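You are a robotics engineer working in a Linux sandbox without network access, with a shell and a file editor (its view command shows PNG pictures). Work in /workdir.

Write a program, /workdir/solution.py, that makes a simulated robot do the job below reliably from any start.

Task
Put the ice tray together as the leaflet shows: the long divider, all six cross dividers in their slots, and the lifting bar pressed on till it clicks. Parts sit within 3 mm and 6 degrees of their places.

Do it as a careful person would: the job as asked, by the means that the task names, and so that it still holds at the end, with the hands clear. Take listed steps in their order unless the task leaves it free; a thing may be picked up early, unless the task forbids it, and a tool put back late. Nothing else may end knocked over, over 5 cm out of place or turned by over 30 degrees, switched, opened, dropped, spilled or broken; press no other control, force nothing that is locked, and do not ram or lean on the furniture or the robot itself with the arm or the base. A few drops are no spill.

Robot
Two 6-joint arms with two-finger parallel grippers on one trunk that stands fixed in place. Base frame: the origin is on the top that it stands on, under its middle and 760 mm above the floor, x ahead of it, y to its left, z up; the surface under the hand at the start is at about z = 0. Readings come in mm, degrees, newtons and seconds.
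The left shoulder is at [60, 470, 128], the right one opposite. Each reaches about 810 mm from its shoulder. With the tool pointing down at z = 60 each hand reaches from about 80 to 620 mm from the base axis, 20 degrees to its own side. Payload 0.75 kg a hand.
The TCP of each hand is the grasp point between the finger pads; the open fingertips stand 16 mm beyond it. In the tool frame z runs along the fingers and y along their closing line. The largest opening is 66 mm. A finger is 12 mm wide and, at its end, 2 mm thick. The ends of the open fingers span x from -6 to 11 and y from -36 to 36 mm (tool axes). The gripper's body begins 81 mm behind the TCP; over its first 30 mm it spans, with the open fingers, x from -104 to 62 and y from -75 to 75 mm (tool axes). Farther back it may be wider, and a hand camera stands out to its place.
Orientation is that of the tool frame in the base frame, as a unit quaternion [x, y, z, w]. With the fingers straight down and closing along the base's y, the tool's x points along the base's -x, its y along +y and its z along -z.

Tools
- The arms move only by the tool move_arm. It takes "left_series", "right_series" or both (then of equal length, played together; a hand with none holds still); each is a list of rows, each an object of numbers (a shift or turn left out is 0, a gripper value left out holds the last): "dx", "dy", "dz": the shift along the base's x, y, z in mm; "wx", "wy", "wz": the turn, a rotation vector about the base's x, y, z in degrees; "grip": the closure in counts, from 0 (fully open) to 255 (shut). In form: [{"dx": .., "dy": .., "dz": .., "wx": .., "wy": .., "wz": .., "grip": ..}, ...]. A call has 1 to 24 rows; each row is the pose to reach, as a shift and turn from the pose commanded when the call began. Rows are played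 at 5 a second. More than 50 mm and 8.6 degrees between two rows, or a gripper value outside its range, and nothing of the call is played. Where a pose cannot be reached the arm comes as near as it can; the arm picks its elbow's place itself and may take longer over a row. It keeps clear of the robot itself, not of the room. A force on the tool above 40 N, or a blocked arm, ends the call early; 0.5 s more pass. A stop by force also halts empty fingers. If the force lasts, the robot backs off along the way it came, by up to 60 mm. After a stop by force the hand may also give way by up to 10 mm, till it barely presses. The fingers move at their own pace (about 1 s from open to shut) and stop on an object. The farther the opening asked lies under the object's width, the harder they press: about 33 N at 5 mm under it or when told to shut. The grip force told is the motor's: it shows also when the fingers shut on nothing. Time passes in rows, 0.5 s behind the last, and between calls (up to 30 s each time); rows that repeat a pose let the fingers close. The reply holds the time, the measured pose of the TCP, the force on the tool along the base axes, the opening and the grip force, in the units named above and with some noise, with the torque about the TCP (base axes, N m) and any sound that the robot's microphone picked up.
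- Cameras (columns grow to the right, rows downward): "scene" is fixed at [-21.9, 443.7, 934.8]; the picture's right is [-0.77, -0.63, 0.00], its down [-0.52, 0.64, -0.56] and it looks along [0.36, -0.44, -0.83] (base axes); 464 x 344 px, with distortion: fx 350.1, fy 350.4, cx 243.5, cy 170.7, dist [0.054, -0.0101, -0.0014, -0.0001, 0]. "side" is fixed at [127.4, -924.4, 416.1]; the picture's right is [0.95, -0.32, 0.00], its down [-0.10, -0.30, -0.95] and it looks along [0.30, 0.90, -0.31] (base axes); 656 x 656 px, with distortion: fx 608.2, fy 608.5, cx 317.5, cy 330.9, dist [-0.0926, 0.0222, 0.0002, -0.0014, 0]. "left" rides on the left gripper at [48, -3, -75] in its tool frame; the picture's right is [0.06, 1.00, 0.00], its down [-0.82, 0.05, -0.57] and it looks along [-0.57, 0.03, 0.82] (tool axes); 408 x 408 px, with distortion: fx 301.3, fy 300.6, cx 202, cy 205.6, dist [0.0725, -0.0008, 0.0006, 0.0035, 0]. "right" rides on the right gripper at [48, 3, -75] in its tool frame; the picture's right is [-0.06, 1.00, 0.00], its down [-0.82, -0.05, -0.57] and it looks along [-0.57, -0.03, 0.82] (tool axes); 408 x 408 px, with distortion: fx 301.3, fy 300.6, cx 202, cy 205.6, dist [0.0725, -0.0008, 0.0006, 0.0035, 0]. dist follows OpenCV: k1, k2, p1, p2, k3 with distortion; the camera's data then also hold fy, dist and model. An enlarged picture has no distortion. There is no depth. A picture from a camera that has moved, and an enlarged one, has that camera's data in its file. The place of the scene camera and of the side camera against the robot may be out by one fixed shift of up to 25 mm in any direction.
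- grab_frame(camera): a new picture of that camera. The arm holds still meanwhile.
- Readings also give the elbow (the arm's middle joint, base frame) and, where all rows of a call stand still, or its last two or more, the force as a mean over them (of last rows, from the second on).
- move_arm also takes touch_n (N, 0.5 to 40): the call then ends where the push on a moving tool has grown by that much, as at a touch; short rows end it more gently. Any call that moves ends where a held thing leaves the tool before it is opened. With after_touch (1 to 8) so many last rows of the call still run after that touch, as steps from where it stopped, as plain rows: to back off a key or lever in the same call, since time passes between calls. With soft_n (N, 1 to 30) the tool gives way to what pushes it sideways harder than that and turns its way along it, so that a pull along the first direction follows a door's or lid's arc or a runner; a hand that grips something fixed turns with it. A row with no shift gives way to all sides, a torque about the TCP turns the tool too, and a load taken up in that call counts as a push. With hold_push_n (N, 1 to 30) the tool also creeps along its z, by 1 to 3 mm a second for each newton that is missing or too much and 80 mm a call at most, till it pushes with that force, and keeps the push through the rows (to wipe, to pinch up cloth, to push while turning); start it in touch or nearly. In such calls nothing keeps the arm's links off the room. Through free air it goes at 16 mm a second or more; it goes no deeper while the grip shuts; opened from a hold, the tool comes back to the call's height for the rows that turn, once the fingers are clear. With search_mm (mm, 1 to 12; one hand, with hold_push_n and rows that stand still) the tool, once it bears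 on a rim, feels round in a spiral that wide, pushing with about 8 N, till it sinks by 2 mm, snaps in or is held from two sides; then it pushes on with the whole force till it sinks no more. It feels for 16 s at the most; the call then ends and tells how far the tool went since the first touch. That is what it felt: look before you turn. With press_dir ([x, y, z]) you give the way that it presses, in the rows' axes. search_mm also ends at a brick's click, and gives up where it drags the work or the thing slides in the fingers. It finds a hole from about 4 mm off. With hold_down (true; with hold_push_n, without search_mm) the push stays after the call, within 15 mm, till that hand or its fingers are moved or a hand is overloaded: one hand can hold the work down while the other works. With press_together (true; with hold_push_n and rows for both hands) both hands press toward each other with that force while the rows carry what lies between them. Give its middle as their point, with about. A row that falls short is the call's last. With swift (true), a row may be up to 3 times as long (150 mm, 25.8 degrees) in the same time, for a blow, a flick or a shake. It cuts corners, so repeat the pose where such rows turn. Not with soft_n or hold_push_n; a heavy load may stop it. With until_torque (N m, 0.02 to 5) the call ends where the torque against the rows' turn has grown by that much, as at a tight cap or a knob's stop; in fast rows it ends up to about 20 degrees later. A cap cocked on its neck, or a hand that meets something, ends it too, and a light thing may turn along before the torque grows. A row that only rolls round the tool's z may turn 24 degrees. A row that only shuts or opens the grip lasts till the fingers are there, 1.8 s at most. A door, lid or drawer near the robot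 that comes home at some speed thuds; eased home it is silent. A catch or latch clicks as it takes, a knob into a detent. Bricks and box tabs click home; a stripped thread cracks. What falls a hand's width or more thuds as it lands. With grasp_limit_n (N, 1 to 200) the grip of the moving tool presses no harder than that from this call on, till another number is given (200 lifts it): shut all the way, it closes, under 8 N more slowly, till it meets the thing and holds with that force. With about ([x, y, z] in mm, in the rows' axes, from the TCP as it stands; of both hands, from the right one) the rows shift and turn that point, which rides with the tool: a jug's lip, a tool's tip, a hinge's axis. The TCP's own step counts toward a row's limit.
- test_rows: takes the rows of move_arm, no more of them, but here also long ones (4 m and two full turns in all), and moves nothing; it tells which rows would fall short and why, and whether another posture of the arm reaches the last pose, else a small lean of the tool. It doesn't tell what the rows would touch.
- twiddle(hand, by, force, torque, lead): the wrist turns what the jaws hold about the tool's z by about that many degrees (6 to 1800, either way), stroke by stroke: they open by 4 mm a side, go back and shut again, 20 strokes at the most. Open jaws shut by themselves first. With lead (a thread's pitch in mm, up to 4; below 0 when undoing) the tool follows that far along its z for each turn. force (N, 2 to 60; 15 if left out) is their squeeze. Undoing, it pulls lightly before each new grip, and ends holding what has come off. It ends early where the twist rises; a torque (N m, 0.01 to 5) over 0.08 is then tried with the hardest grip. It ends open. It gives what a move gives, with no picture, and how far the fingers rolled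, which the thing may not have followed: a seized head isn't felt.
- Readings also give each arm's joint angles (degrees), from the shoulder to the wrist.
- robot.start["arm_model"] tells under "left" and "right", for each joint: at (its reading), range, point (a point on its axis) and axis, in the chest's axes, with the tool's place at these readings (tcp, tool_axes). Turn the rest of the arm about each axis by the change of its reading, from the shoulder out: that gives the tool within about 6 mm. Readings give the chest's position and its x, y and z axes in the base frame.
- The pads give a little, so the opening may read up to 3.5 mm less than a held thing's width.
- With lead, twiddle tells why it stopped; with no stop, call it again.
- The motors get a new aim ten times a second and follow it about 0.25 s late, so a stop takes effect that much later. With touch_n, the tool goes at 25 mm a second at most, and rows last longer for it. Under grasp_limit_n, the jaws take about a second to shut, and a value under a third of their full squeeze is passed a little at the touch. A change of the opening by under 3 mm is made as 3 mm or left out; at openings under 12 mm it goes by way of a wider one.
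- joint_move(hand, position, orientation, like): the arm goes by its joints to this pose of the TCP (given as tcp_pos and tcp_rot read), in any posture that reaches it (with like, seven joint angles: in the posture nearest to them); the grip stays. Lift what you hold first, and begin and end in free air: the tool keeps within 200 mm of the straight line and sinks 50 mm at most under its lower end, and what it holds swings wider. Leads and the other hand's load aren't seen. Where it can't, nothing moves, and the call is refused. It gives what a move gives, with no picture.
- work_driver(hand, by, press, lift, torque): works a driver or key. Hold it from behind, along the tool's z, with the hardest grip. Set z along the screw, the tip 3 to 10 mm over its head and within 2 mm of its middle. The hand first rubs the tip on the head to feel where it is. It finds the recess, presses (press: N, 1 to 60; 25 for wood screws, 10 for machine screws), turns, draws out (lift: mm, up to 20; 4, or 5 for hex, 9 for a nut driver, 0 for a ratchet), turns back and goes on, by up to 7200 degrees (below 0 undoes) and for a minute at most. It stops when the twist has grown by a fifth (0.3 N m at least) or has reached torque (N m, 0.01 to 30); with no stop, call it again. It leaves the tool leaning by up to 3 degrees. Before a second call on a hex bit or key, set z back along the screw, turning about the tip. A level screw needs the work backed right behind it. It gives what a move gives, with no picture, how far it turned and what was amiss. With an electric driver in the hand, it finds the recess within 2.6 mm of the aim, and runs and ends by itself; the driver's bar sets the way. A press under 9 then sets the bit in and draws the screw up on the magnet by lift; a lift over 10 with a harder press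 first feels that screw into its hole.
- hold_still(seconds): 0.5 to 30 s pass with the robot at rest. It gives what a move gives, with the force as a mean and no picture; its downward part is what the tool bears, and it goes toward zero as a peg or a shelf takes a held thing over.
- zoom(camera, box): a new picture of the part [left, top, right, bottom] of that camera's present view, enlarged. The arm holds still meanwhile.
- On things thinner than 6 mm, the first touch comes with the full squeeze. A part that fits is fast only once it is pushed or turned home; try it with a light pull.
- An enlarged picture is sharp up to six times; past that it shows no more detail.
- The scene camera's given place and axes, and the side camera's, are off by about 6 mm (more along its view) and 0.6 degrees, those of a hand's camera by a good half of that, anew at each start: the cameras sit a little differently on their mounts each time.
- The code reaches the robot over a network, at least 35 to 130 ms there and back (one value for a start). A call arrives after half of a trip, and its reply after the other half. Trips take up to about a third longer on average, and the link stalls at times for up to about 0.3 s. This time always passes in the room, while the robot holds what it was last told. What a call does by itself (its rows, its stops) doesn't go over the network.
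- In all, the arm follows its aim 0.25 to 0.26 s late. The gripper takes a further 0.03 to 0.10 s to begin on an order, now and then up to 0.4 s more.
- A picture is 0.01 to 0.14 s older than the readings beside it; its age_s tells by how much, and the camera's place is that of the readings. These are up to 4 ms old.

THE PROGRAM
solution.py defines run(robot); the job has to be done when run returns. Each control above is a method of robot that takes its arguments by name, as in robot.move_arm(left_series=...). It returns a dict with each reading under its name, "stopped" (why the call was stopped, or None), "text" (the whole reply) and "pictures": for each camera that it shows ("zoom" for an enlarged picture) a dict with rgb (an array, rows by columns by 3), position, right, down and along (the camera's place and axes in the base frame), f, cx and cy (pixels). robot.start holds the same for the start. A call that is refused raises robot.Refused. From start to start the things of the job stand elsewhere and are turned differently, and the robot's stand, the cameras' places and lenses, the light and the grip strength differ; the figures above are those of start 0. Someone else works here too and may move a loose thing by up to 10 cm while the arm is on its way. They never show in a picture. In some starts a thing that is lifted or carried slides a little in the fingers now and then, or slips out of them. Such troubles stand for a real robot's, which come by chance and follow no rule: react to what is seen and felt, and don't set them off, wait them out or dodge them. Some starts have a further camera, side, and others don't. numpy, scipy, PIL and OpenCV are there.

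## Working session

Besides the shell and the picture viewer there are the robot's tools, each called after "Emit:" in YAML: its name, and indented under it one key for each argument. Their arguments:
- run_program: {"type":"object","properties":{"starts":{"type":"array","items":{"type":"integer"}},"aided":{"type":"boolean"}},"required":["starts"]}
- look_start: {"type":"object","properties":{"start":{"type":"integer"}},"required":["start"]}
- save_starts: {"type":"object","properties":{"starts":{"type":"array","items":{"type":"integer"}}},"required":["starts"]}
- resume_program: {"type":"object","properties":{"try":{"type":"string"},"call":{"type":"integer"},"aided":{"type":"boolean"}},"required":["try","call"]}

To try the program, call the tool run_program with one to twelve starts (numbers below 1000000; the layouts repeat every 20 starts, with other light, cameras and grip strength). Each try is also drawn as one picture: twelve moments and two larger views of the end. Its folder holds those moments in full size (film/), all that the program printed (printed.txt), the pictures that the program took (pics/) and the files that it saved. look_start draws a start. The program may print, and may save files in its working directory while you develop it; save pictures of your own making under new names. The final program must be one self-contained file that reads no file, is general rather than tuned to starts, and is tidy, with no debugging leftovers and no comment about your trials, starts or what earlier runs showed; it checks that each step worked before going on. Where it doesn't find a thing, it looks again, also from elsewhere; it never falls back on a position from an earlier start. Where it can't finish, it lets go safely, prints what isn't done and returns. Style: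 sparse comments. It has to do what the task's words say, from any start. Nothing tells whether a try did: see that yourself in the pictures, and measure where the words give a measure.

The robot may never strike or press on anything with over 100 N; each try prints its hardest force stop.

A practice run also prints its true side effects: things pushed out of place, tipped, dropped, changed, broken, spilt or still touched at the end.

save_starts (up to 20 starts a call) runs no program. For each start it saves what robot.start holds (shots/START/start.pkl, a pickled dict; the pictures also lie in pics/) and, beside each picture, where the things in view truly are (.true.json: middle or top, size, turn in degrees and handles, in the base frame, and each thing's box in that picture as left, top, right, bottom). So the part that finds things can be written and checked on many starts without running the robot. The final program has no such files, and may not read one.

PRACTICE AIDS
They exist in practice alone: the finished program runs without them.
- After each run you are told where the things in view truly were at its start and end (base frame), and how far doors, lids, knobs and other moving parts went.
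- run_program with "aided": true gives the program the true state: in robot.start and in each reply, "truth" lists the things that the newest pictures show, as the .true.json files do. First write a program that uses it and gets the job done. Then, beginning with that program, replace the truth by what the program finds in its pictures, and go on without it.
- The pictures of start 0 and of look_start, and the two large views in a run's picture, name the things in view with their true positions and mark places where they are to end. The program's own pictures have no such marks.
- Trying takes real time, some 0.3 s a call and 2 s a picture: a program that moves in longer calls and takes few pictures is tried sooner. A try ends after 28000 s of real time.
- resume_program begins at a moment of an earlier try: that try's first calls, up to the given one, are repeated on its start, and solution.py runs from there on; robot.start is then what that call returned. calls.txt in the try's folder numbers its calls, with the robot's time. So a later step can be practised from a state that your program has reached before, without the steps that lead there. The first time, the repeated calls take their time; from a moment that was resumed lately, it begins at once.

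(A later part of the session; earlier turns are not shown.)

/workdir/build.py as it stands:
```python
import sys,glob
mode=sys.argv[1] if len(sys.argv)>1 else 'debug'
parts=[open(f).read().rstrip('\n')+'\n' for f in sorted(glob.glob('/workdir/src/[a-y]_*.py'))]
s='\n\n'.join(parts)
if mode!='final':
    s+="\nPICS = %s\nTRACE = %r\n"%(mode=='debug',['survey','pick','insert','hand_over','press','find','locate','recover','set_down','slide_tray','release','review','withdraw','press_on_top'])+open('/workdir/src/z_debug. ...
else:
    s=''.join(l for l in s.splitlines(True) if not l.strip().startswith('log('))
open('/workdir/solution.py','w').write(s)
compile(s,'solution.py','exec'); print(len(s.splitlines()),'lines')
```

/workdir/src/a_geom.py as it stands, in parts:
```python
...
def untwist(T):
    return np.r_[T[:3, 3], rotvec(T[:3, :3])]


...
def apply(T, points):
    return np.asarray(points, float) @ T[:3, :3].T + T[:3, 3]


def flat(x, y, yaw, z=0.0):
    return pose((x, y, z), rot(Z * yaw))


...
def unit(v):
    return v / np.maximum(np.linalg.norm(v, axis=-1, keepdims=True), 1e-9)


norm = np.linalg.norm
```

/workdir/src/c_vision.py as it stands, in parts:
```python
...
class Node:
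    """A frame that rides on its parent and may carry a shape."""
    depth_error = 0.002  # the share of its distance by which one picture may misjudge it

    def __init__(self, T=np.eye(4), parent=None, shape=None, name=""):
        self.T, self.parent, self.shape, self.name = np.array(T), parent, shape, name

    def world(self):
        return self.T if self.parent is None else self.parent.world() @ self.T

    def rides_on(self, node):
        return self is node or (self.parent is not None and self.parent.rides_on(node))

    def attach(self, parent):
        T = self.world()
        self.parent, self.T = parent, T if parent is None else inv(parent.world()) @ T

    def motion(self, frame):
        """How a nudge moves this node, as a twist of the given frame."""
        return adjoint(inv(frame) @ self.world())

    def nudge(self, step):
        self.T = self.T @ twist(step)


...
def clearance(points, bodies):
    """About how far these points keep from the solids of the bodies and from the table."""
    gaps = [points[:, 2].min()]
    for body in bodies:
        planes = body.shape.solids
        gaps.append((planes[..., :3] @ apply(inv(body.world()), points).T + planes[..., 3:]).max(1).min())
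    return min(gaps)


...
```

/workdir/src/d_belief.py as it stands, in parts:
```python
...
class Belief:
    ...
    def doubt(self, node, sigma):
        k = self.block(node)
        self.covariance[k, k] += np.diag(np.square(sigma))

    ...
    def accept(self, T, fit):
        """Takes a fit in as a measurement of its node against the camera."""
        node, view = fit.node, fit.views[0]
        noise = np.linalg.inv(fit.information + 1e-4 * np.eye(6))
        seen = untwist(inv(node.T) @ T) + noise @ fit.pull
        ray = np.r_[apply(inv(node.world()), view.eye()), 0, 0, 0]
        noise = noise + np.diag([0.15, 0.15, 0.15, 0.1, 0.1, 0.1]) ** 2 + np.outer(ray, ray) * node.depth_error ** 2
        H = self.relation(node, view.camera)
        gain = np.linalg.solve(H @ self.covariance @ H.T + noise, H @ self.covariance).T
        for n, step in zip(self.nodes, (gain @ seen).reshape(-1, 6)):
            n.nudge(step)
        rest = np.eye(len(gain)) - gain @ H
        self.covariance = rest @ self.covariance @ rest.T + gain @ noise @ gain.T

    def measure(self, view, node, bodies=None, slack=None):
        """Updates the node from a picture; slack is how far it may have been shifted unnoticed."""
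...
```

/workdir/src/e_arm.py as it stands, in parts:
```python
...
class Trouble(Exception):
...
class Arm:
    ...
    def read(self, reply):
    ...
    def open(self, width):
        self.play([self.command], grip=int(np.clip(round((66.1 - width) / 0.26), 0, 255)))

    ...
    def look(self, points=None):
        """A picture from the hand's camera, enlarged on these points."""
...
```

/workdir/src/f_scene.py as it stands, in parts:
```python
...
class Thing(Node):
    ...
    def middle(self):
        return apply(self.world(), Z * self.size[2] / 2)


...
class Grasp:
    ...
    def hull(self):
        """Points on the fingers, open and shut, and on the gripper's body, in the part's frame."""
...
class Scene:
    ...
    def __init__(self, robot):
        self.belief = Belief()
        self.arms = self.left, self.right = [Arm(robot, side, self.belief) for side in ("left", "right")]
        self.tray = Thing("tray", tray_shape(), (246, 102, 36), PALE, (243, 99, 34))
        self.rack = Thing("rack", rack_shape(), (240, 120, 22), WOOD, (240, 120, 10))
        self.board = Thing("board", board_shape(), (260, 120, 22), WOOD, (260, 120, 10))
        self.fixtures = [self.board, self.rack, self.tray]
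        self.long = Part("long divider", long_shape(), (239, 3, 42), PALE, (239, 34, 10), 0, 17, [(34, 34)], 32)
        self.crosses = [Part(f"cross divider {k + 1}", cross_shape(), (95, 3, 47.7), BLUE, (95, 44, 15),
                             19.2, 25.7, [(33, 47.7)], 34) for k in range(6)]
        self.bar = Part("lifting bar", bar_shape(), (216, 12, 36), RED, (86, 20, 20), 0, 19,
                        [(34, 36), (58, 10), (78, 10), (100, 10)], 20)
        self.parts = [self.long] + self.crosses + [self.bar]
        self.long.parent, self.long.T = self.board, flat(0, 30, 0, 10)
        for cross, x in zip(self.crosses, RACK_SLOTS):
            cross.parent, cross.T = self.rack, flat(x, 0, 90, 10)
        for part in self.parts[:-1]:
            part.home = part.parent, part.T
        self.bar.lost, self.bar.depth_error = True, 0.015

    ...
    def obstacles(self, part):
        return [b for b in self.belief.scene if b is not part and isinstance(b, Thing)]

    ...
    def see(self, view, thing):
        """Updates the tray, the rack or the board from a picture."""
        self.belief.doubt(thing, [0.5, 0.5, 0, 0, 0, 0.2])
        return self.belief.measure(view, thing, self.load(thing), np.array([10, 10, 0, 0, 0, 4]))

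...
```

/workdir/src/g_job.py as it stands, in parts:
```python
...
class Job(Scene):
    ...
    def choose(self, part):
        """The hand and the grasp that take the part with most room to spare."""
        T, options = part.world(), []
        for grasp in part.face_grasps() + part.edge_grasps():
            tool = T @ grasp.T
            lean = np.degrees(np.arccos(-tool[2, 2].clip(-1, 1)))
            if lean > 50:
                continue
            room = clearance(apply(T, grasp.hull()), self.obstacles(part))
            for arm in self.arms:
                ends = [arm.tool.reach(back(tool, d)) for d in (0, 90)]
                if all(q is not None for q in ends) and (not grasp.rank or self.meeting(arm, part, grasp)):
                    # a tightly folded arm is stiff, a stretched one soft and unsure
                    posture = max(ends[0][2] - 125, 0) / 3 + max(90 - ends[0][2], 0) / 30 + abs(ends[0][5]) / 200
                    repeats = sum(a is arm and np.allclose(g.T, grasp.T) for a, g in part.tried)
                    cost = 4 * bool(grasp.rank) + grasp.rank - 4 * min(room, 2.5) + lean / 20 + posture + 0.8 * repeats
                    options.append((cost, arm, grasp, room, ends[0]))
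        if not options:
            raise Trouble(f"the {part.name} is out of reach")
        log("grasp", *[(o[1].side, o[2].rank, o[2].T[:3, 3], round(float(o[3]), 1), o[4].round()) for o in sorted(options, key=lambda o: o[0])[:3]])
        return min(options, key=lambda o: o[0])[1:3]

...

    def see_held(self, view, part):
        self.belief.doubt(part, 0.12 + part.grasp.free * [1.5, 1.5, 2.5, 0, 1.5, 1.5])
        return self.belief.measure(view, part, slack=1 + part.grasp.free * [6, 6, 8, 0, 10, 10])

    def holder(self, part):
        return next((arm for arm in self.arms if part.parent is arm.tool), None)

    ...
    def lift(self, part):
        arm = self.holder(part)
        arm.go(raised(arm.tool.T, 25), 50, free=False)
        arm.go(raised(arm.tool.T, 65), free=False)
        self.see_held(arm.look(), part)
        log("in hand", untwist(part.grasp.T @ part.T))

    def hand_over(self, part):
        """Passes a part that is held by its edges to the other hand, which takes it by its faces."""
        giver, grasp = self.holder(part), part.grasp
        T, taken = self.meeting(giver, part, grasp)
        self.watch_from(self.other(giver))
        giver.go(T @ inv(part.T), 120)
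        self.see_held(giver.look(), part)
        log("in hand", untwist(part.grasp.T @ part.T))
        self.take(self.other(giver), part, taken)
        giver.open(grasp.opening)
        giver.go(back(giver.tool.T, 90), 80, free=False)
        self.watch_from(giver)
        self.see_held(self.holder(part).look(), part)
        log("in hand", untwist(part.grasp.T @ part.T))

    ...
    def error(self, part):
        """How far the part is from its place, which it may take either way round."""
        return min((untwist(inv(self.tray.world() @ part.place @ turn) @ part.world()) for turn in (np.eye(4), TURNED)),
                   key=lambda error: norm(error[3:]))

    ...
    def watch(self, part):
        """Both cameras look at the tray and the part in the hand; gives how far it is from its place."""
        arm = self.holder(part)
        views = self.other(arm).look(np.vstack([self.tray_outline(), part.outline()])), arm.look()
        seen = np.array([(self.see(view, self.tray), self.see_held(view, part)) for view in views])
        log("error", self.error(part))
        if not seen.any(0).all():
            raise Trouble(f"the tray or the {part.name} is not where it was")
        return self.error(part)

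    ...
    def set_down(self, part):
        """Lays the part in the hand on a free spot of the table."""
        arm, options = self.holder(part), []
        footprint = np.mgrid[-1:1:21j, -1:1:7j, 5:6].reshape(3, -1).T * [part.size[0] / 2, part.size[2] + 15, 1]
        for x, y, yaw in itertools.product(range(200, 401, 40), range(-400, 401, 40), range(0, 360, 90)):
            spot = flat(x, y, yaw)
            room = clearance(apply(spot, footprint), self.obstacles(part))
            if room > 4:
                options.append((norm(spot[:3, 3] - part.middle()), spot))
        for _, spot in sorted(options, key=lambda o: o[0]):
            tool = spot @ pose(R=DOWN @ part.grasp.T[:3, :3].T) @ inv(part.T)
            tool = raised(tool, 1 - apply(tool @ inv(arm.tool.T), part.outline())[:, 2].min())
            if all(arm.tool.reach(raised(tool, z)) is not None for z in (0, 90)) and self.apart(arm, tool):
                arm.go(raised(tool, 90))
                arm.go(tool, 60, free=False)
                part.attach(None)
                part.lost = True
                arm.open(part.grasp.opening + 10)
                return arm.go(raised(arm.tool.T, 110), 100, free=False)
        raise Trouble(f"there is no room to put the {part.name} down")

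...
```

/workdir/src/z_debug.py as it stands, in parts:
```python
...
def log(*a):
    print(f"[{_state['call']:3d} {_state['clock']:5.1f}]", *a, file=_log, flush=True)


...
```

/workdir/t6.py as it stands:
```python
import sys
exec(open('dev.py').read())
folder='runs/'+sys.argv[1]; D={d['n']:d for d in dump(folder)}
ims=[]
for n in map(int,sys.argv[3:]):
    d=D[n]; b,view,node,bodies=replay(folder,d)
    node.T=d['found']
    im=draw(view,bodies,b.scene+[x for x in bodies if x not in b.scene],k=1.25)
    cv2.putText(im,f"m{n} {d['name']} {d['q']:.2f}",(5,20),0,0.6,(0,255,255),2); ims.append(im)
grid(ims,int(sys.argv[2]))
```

```bash
cd /workdir/runs; awk '/> insert lifting/{p=1} p' 021_start43/log.txt | cut -c1-130 | head -48; for s in 49 50 58; do echo == $s; awk '/> insert lifting/{p=1} p' 021_start$s/log.txt | grep -v " m[0-9][0-9][0-9] \|FORCE\|seated\|inspect\|grasp (" | cut -c1-100 | head -34; done
```

```text
[368 520.9] > insert lifting bar
[373 527.0] m251 R tray     q=0.88 d=[ 1.4  6.3  6.7  0.7 -0.5  0.4] s=[3.6 3.6 4.5 0.5 0.5 0.5] t=1.1
[373 527.0] m252 R lifting  q=0.91 d=[-6.4 -2.4 -1.4  0.9 -0.2 -0. ] s=[3.7 2.  4.5 0.6 1.7 0.5] t=0.3
[373 527.0] m253 L tray     q=0.79 d=[-2.7 -5.   2.4 -0.7 -0.1 -0.6] s=[1.9 1.7 2.1 0.3 0.3 0.3] t=1.6
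[373 527.0] m254 L lifting  q=0.78 d=[-0.8  0.   2.3  0.   0.6  0.4] s=[1.8 0.2 2.7 0.2 1.6 0.2] t=0.3
[373 527.0] error [-4.4 -2.  42.3  0.3  0.4  0.9]
[377 533.2] m255 R tray     q=0.92 d=[ 0.4  1.   0.7  0.1 -0.   0.4] s=[0.8 0.8 0.5 0.1 0.1 0.3] t=1.1
[377 533.2] m256 R lifting  q=0.93 d=[-0.3 -0.9 -1.6  1.1 -0.8 -0.1] s=[1.9 0.6 3.  0.3 1.6 0.2] t=0.3
[377 533.2] m257 L tray     q=0.80 d=[-0.3 -0.9  0.1 -0.2 -0.1 -0.4] s=[0.8 0.8 0.7 0.1 0.1 0.3] t=0.8
[377 533.2] m258 L lifting  q=0.65 d=[-4.8  0.3  5.4  1.2  1.2 -0.1] s=[1.7 0.2 2.7 0.2 1.6 0.2] t=0.3
[377 533.2] error [-2.8  0.7 27.6  0.7  0.3 -0.3]
[380 537.0] m259 R tray     q=0.92 d=[ 0.2  0.4  0.5  0.1 -0.   0.4] s=[0.7 0.7 0.4 0.1 0.1 0.2] t=1.1
[380 537.0] m260 R lifting  q=0.95 d=[ 1.9 -0.4 -2.7  0.6 -1.  -0. ] s=[1.8 0.5 3.  0.2 1.6 0.2] t=0.3
[380 537.0] m261 L tray     q=0.79 d=[-0.5 -0.4 -0.1  0.1  0.  -0.3] s=[0.7 0.7 0.5 0.1 0.1 0.2] t=1.4
[380 537.0] m262 L lifting  q=0.69 d=[-3.4  0.2  4.8  0.2  1.1  0.2] s=[1.7 0.2 2.7 0.2 1.6 0.2] t=0.3
[380 537.0] error [ 0.   0.5 26.4  0.5  0.1  0.3]
[383 545.0] m263 R tray     q=0.89 d=[ 0.3  0.3  0.4  0.1 -0.   0.2] s=[0.7 0.7 0.3 0.1 0.1 0.2] t=1.1
[383 545.0] m264 R lifting  q=0.94 d=[ 1.7 -1.5 -3.8 -0.1 -0.8 -0.2] s=[1.8 0.5 3.  0.2 1.6 0.2] t=0.3
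[383 545.0] m265 L tray     q=0.75 d=[-0.5 -0.4 -0.4 -0.1  0.  -0.4] s=[0.7 0.7 0.5 0.1 0.1 0.2] t=1.5
[383 545.0] m266 L lifting  q=0.61 d=[-9.2  0.2  9.5  0.4  1.5 -0. ] s=[1.7 0.2 2.7 0.2 1.6 0.2] t=0.4
[383 545.0] m267 L lifting  Wq=0.70 d=[-9.8  0.2 10.   0.5  1.5 -0.1] s=[1.7 0.2 2.7 0.2 1.6 0.2] t=0.4
[383 545.0] error [-3.6  0.7 14.9  0.2  0.5 -0.2]
[386 553.4] m268 R tray     q=0.87 d=[ 0.8  0.1 -0.4  0.1 -0.1  0.4] s=[0.7 0.6 0.3 0.1 0.1 0.2] t=1.0
[386 553.4] m269 R lifting  q=0.92 d=[ 5.5 -1.5 -5.8 -0.3 -1.8 -0.3] s=[1.8 0.5 3.  0.2 1.6 0.2] t=0.3
[386 553.4] m270 L tray     q=0.76 d=[-1.  -0.2 -0.5 -0.2 -0.  -0.2] s=[0.7 0.7 0.5 0.1 0.1 0.2] t=1.5
[386 553.4] m271 L lifting  q=0.60 d=[-9.   0.3 10.3  0.7  1.7  0.2] s=[1.7 0.2 2.7 0.2 1.6 0.2] t=0.4
[386 553.4] m272 L lifting  Wq=0.67 d=[-10.5   0.4  11.7   1.1   1.9   0.2] s=[1.7 0.2 2.7 0.2 1.6 0.2] t=0.3
[386 553.4] error [-0.4  1.   7.7  0.9 -0.3  0.1]
[386 553.4] TROUBLE the lifting bar caught on its way in
[386 553.4] > withdraw
[387 559.7] > recover lifting bar 
[388 559.7] m273 R tray     q=0.91 d=[ 0.8 -0.3 -0.4  0.  -0.   0.3] s=[0.7 0.6 0.3 0.1 0.1 0.2] t=1.1
[388 559.7] > insert lifting bar
[396 568.1] m274 R tray     q=0.88 d=[ 0.4  0.1 -0.8 -0.1  0.   0. ] s=[0.6 0.6 0.2 0.1 0.  0.2] t=1.0
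[396 568.1] m275 R lifting  q=0.94 d=[ 5.5 -1.5 -5.9 -0.4 -1.6 -0.3] s=[2.2 0.9 3.3 0.3 1.6 0.3] t=0.2
[396 568.1] m276 L tray     q=0.81 d=[-2.8  1.5 -1.6  0.2  0.2 -0.5] s=[1.3 1.1 1.3 0.2 0.1 0.3] t=0.8
[396 568.1] m277 L lifting  q=0.78 d=[ 0.7 -0.4  1.8 -1.1  0.7  0.3] s=[1.7 0.2 2.7 0.2 1.6 0.2] t=0.3
[396 568.1] error [ 7.9  2.1 42.9 -0.4 -1.1  0.2]
[400 573.1] m278 R tray     q=0.90 d=[ 0.7  0.1 -0.7  0.   0.   0.3] s=[0.7 0.7 0.2 0.1 0.  0.2] t=0.9
[400 573.1] m279 R lifting  q=0.95 d=[-1.3 -0.7 -2.4  0.3 -0.9 -0. ] s=[1.8 0.5 3.  0.2 1.6 0.2] t=0.2
[400 573.1] m280 L tray     q=0.80 d=[-0.3  0.1 -0.   0.2 -0.1 -0.4] s=[0.8 0.7 0.7 0.1 0.1 0.2] t=1.3
[400 573.1] m281 L lifting  q=0.75 d=[-2.  -0.1  3.8  0.1  1.   0.2] s=[1.7 0.2 2.7 0.2 1.6 0.2] t=0.3
[400 573.1] error [-1.6  0.6 26.5  0.4  0.1  0.4]
[404 578.4] m282 R tray     q=0.88 d=[ 0.6  0.5 -0.8 -0.   0.   0.3] s=[0.7 0.6 0.2 0.1 0.  0.2] t=1.1
[404 578.4] m283 R lifting  q=0.92 d=[ 0.7 -0.9 -6.6 -0.2 -1.  -0.2] s=[1.9 0.5 3.  0.2 1.6 0.2] t=0.3
[404 578.4] m284 L tray     q=0.82 d=[ 0.   0.3 -0.2  0.  -0.1 -0.4] s=[0.8 0.7 0.6 0.1 0.1 0.2] t=0.7
[404 578.4] m285 L lifting  q=0.65 d=[-5.3  0.2  7.1  1.1  1.5 -0. ] s=[1.7 0.2 2.7 0.2 1.6 0.2] t=0.3
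[404 578.4] error [-2.   0.4 23.3  0.5  0.6  0. ]
== 49
[347 534.4] > insert lifting bar
[355 545.9] error [-5.5 -3.4 35.9 -1.6  0.4  0.4]
[360 553.9] error [-1.  -0.1 26.5  0.6  0.1  0.1]
[363 563.1] error [-1.   1.  15.5  0.3  0.4 -0.2]
[366 574.5] error [-3.2  0.5  2.5  0.3  0.8 -0.2]
[369 582.9] error [-3.1  1.2  2.2  0.3  0.5 -0.3]
[372 591.2] error [-1.3  2.9  1.6  1.4  0.3  0.1]
[372 591.2] TROUBLE the lifting bar did not go home
[372 591.2] > withdraw
[373 601.3] > recover lifting bar 
[374 601.3] > insert lifting bar
[378 606.0] error [ 1.5  1.6 39.9 -0.2  1.2 -0.1]
[385 616.1] error [ 0.3  1.  26.4  0.3  0.1  0.6]
[388 625.3] error [-2.3  0.8 16.1 -0.2  0.1 -0. ]
[391 636.7] error [-0.8  3.   3.3  0.3  0.1  0.1]
[394 641.9] error [-1.8  1.3  3.6  0.6  0.1  0. ]
[397 647.4] error [-1.6  2.   1.7  1.   0.4 -0.1]
[397 647.4] > press left
[398 652.5] press 10 [ 0.   1.6 23. ] 0.2 
[399 653.5] SOUND heard: snap
[399 653.5] press 15 [-0.9  4.7 26.5] 1.5 snap
[400 654.8] > release lifting bar
[405 659.4] > review
[410 667.8] > slide_tray 
[422 698.7] gap 2.4 3 33.0
[423 701.8] behind [1.3 0.9 0. ] [-1.   5.5 -2.1]
[429 709.6] > withdraw
[432 717.5] tray [252.2 -15.5  -0. ] 91.8
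[432 717.5] rack [258.4 247.7   0.2] 91.0
[432 717.5] board [ 243.8 -313.5   -0.1] -86.7
[432 717.5] left offsets [ 0.   0.4 -0.5  0.5  0.6  0.4]
[432 717.5] right offsets [ 0.9  0.6  0.1 -2.2  0.3  1.4]
[432 717.5] cpu 213.98421771
== 50
[341 471.2] > insert lifting bar
[345 476.3] error [-0.9 -1.1 41.  -0.8 -0.   0.1]
[350 482.0] error [-1.5  0.4 26.6  0.4  0.3 -0.1]
[357 489.5] error [ 1.7  0.3 26.4 -0.2 -0.2 -0. ]
[363 496.4] error [-1.6  0.2 26.4  0.4  0.3 -0.1]
[366 503.3] error [-1.3  0.3 12.5 -0.1  0.2 -0. ]
[369 510.4] error [-3.5  0.5  4.9  0.5  0.8  0.1]
[372 514.1] error [-3.5  0.7  3.4  0.6  0.4  0.1]
[375 518.0] error [-3.9  0.8  3.5  0.7  0.9 -0. ]
[375 518.0] TROUBLE the lifting bar did not go home
[375 518.0] > withdraw
[376 523.2] > recover lifting bar 
[377 523.2] > insert lifting bar
[381 526.7] error [ 5.1 -0.1 38.8 -0.7 -0.4  0.3]
[388 535.4] error [ 1.  -0.4 26.4 -0.3 -0.3  0.1]
[391 543.0] error [-4.  -1.  13.2  0.3  0.6 -0.2]
[394 551.1] error [-3.8  0.9  4.8  0.5  0.3 -0.1]
[397 555.0] error [-2.3  1.   2.4  0.6  0.2 -0. ]
[397 555.0] > press left
[398 558.6] press 10 [-1.4  7.1 17.4] 0.1 
[399 559.6] press 15 [-1.2  7.4 22.4] 0.2 
[400 560.6] SOUND heard: snap
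[400 560.6] press 20 [-0.5  4.6 28.3] 1.5 snap
[401 561.7] > release lifting bar
[406 565.3] > review
[411 573.3] > slide_tray 
[423 597.1] gap 2.6 3 32.7
[424 599.7] behind [-0.   0.2  0. ] [-4.3 -3.1 -1. ]
[430 607.4] > withdraw
[433 616.0] tray [345.3 -47.   -0. ] 152.8
[433 616.0] rack [302.  238.5   0.4] 90.3
[433 616.0] board [ 300.9 -362.     0.1] -90.5
[433 616.0] left offsets [ 0.  -0.   0.3  1.9 -1.9 -0. ]
[433 616.0] right offsets [-0.3  0.   0.2 -0.3  0.4 -2.5]
== 58
[372 545.0] > insert lifting bar
[379 555.9] error [ 3.2 -1.1 39.8  1.5  0.2  0.4]
[386 567.8] error [-3.9  0.5 30.   0.1  0.2 -0.2]
[391 574.6] error [ 0.1  0.6 26.7  0.2 -0.1 -0. ]
[394 583.1] error [-2.9  0.6 12.6  0.6  0.2  0. ]
[397 592.5] error [-2.8 -1.7  3.5 -0.1  0.2  0.1]
[400 597.1] error [-3.4 -1.4  2.3 -0.3 -0.6 -0. ]
[403 602.2] error [-3.5 -1.9  2.5 -0.7 -0.4  0.1]
[403 602.2] TROUBLE the lifting bar did not go home
[403 602.2] > withdraw
[404 608.3] > recover lifting bar 
[405 608.3] > insert lifting bar
[412 615.5] error [ 0.3  0.1 40.6 -0.1  1.   0.8]
[417 622.4] error [ 1.9  0.2 24.6 -0.1 -0.3  0.1]
[422 629.1] error [-0.6 -0.1 26.6  0.   0.   0.1]
[425 637.2] error [-2.2 -0.4 13.4  0.5  0.4 -0. ]
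[428 646.1] error [ 0.2 -1.2  6.2 -0.5 -1.4  0.2]
[431 650.7] error [ 0.2 -1.5  5.7 -0.5 -1.3  0.1]
[434 655.3] error [ 2.1 -2.2  4.9 -1.5 -1.5  0.2]
[434 655.3] TROUBLE the lifting bar did not go home
[434 655.3] > withdraw
[435 661.6] > recover lifting bar 
[436 661.6] > insert lifting bar
[444 669.9] error [ 1.2  0.7 42.5 -0.2 -0.4  0.5]
[447 674.6] error [ 0.7  0.5 26.9 -0.1 -0.2  0.2]
[450 682.8] error [-1.1 -0.2 14.8  0.4  0.  -0.1]
[453 690.8] error [-2.1 -0.4  3.1  0.1 -0.2 -0.2]
[456 695.2] error [-2.9 -0.7  2.8 -0.  -0.5  0.1]
[459 699.5] error [-0.2 -1.6  1.  -2.  -0.2  0.2]
[459 699.5] > press left
[460 703.9] SOUND heard: snap
[460 703.9] press 10 [-3.4  0.6 22.1] 1.2 snap
[461 705.1] > release lifting bar
[466 709.1] > review
```

```bash
cd /workdir; python3 t6.py 021_start43 3 254 262 266 264 269 271
```

```text
(no output)
```

View /tmp/m.png

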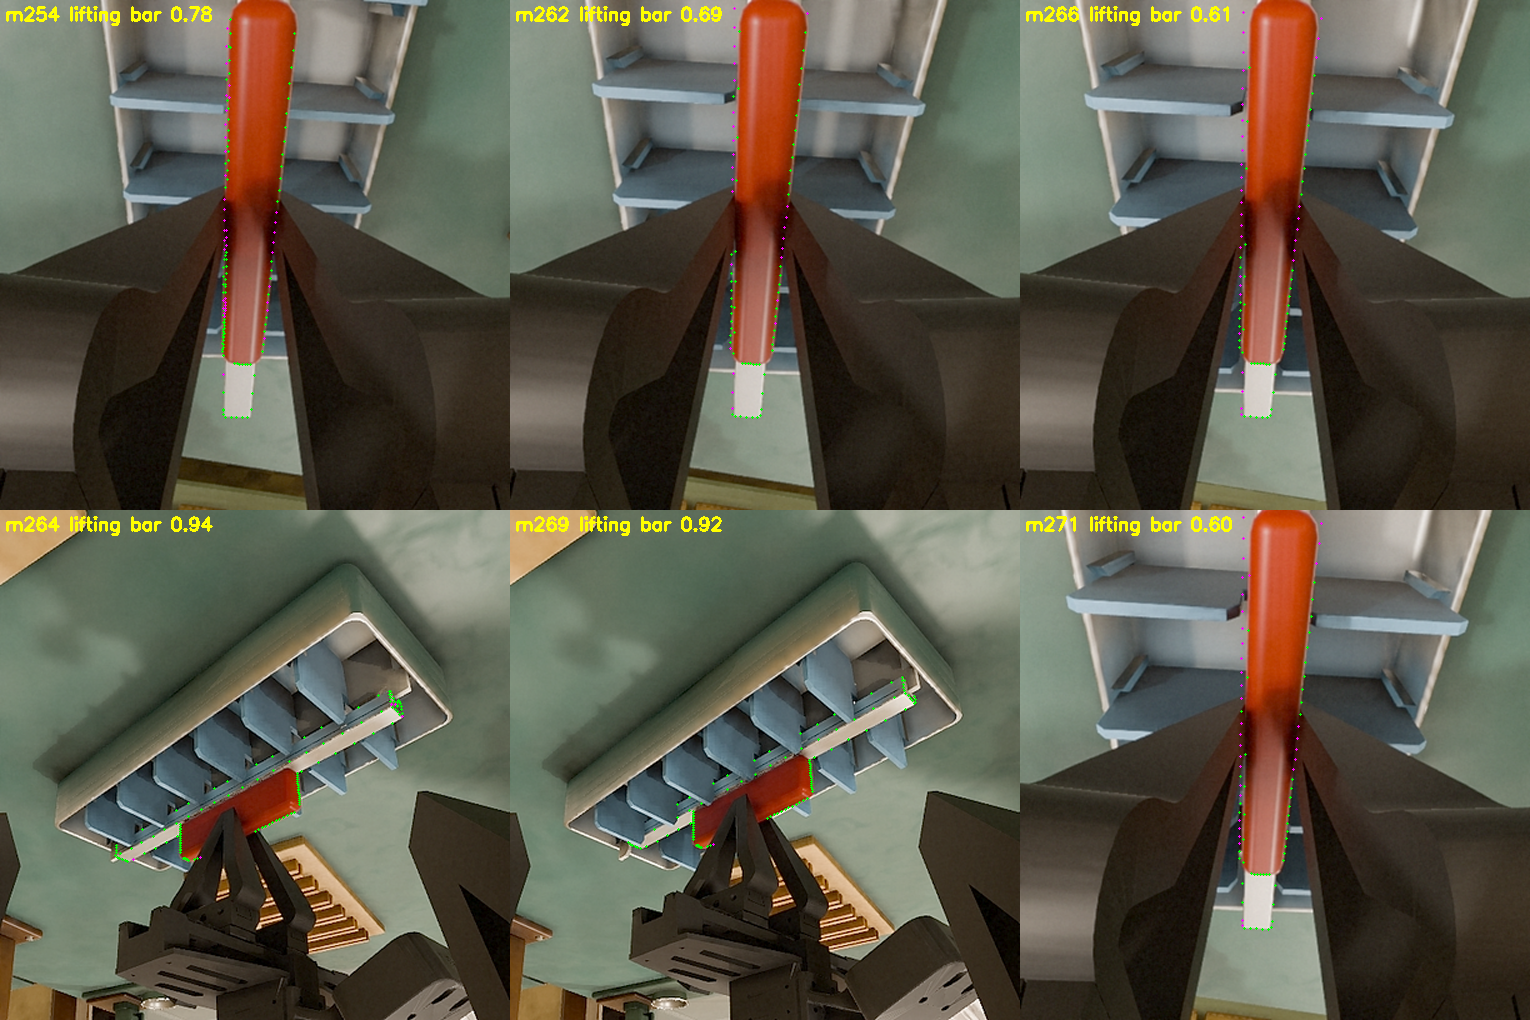

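```bash
cd /workdir; python3 - <<'E'
def sub(f,a,b):
    s=open(f).read(); assert s.count(a)==1,(f,a,s.count(a)); open(f,'w').write(s.replace(a,b))
f='src/c_vision.py'
sub(f,"    depth_error = 0.002  # the share of its distance by which one picture may misjudge it\n","    depth_error = 0.0  # how much more than usual one picture may misjudge its distance\n")
sub(f,'''keep from the solids of the bodies and from the table."""
    gaps = [points[:, 2].min()]
''','''keep from the solids of the bodies."""
    gaps = [np.inf]
''')
f='src/d_belief.py'
sub(f,"""        noise = noise + np.diag([0.15, 0.15, 0.15, 0.1, 0.1, 0.1]) ** 2 + np.outer(ray, ray) * node.depth_error ** 2
""","""        ray = 0.002 * ray + node.depth_error * unit(ray)
        noise = noise + np.diag([0.15, 0.15, 0.15, 0.1, 0.1, 0.1]) ** 2 + np.outer(ray, ray)
""")
sub('src/f_scene.py',"True, 0.015","True, 5.0")
f='src/g_job.py'
sub(f,"""            room = clearance(apply(T, grasp.hull()), self.obstacles(part))
""","""            hull = apply(T, grasp.hull())
            room = min(clearance(hull, self.obstacles(part)), hull[:, 2].min())
""")
sub(f,"""    def see_held(self, view, part):
        self.belief.doubt(part, 0.12 + part.grasp.free * [1.5, 1.5, 2.5, 0, 1.5, 1.5])
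        return self.belief.measure(view, part, slack=1 + part.grasp.free * [6, 6, 8, 0, 10, 10])
""","""    def see_held(self, part, *views):
        \"\"\"Updates a part in a hand, where it may have slid.\"\"\"
        self.belief.doubt(part, 0.12 + part.grasp.free * [1.5, 1.5, 2.5, 0, 1.5, 1.5])
        return any([self.belief.measure(view, part, slack=1 + part.grasp.free * [6, 6, 8, 0, 10, 10]) for view in views])
""")
sub(f,"self.see_held(arm.look(), part)","self.see_held(part, arm.look())")
sub(f,"self.see_held(giver.look(), part)","self.see_held(part, giver.look())")
sub(f,"self.see_held(self.holder(part).look(), part)","self.see_held(part, self.holder(part).look())")
sub(f,"""        seen = np.array([(self.see(view, self.tray), self.see_held(view, part)) for view in views])
        log("error", self.error(part))
        if not seen.any(0).all():
            raise Trouble(f"the tray or the {part.name} is not where it was")
""","""        if not any([self.see(view, self.tray) for view in views]):
            raise Trouble("the tray is not where it was")
        if not self.see_held(part, *views):
            raise Trouble(f"the {part.name} is not to be seen in the hand")
        log("error", self.error(part), untwist(part.grasp.T @ part.T))
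""")
s=open(f).read()
a=s.index("        footprint = np.mgrid"); b=s.index("        for _, spot in sorted(options")
s=s[:a]+"""        line = np.outer(np.linspace(-0.5, 0.5, 21), X * part.size[0]) + 5 * Z
        for x, y, yaw in itertools.product(range(160, 421, 20), range(-400, 301, 20), range(0, 360, 90)):
            points = apply(flat(x, y, yaw), line)
            room = min(clearance(points, self.obstacles(part)), 450 - points[:, 0].max(), points[:, 0].min() - 110)
            if room > 22:
                options.append((norm(points[10] - part.middle()) - 15 * min(room, part.size[2] + 15), flat(x, y, yaw)))
"""+s[b:]
open(f,'w').write(s)
E
python3 build.py nopics; sed -n '/def set_down/,/def withdraw/p' src/g_job.py
```

```text
1732 lines
    def set_down(self, part):
        """Lays the part in the hand on a free spot of the table."""
        arm, options = self.holder(part), []
        line = np.outer(np.linspace(-0.5, 0.5, 21), X * part.size[0]) + 5 * Z
        for x, y, yaw in itertools.product(range(160, 421, 20), range(-400, 301, 20), range(0, 360, 90)):
            points = apply(flat(x, y, yaw), line)
            room = min(clearance(points, self.obstacles(part)), 450 - points[:, 0].max(), points[:, 0].min() - 110)
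            if room > 22:
                options.append((norm(points[10] - part.middle()) - 15 * min(room, part.size[2] + 15), flat(x, y, yaw)))
        for _, spot in sorted(options, key=lambda o: o[0]):
            tool = spot @ pose(R=DOWN @ part.grasp.T[:3, :3].T) @ inv(part.T)
            tool = raised(tool, 1 - apply(tool @ inv(arm.tool.T), part.outline())[:, 2].min())
            if all(arm.tool.reach(raised(tool, z)) is not None for z in (0, 90)) and self.apart(arm, tool):
                arm.go(raised(tool, 90))
                arm.go(tool, 60, free=False)
                part.attach(None)
                part.lost = True
                arm.open(part.grasp.opening + 10)
                return arm.go(raised(arm.tool.T, 110), 100, free=False)
        raise Trouble(f"there is no room to put the {part.name} down")

    def withdraw(self):
```

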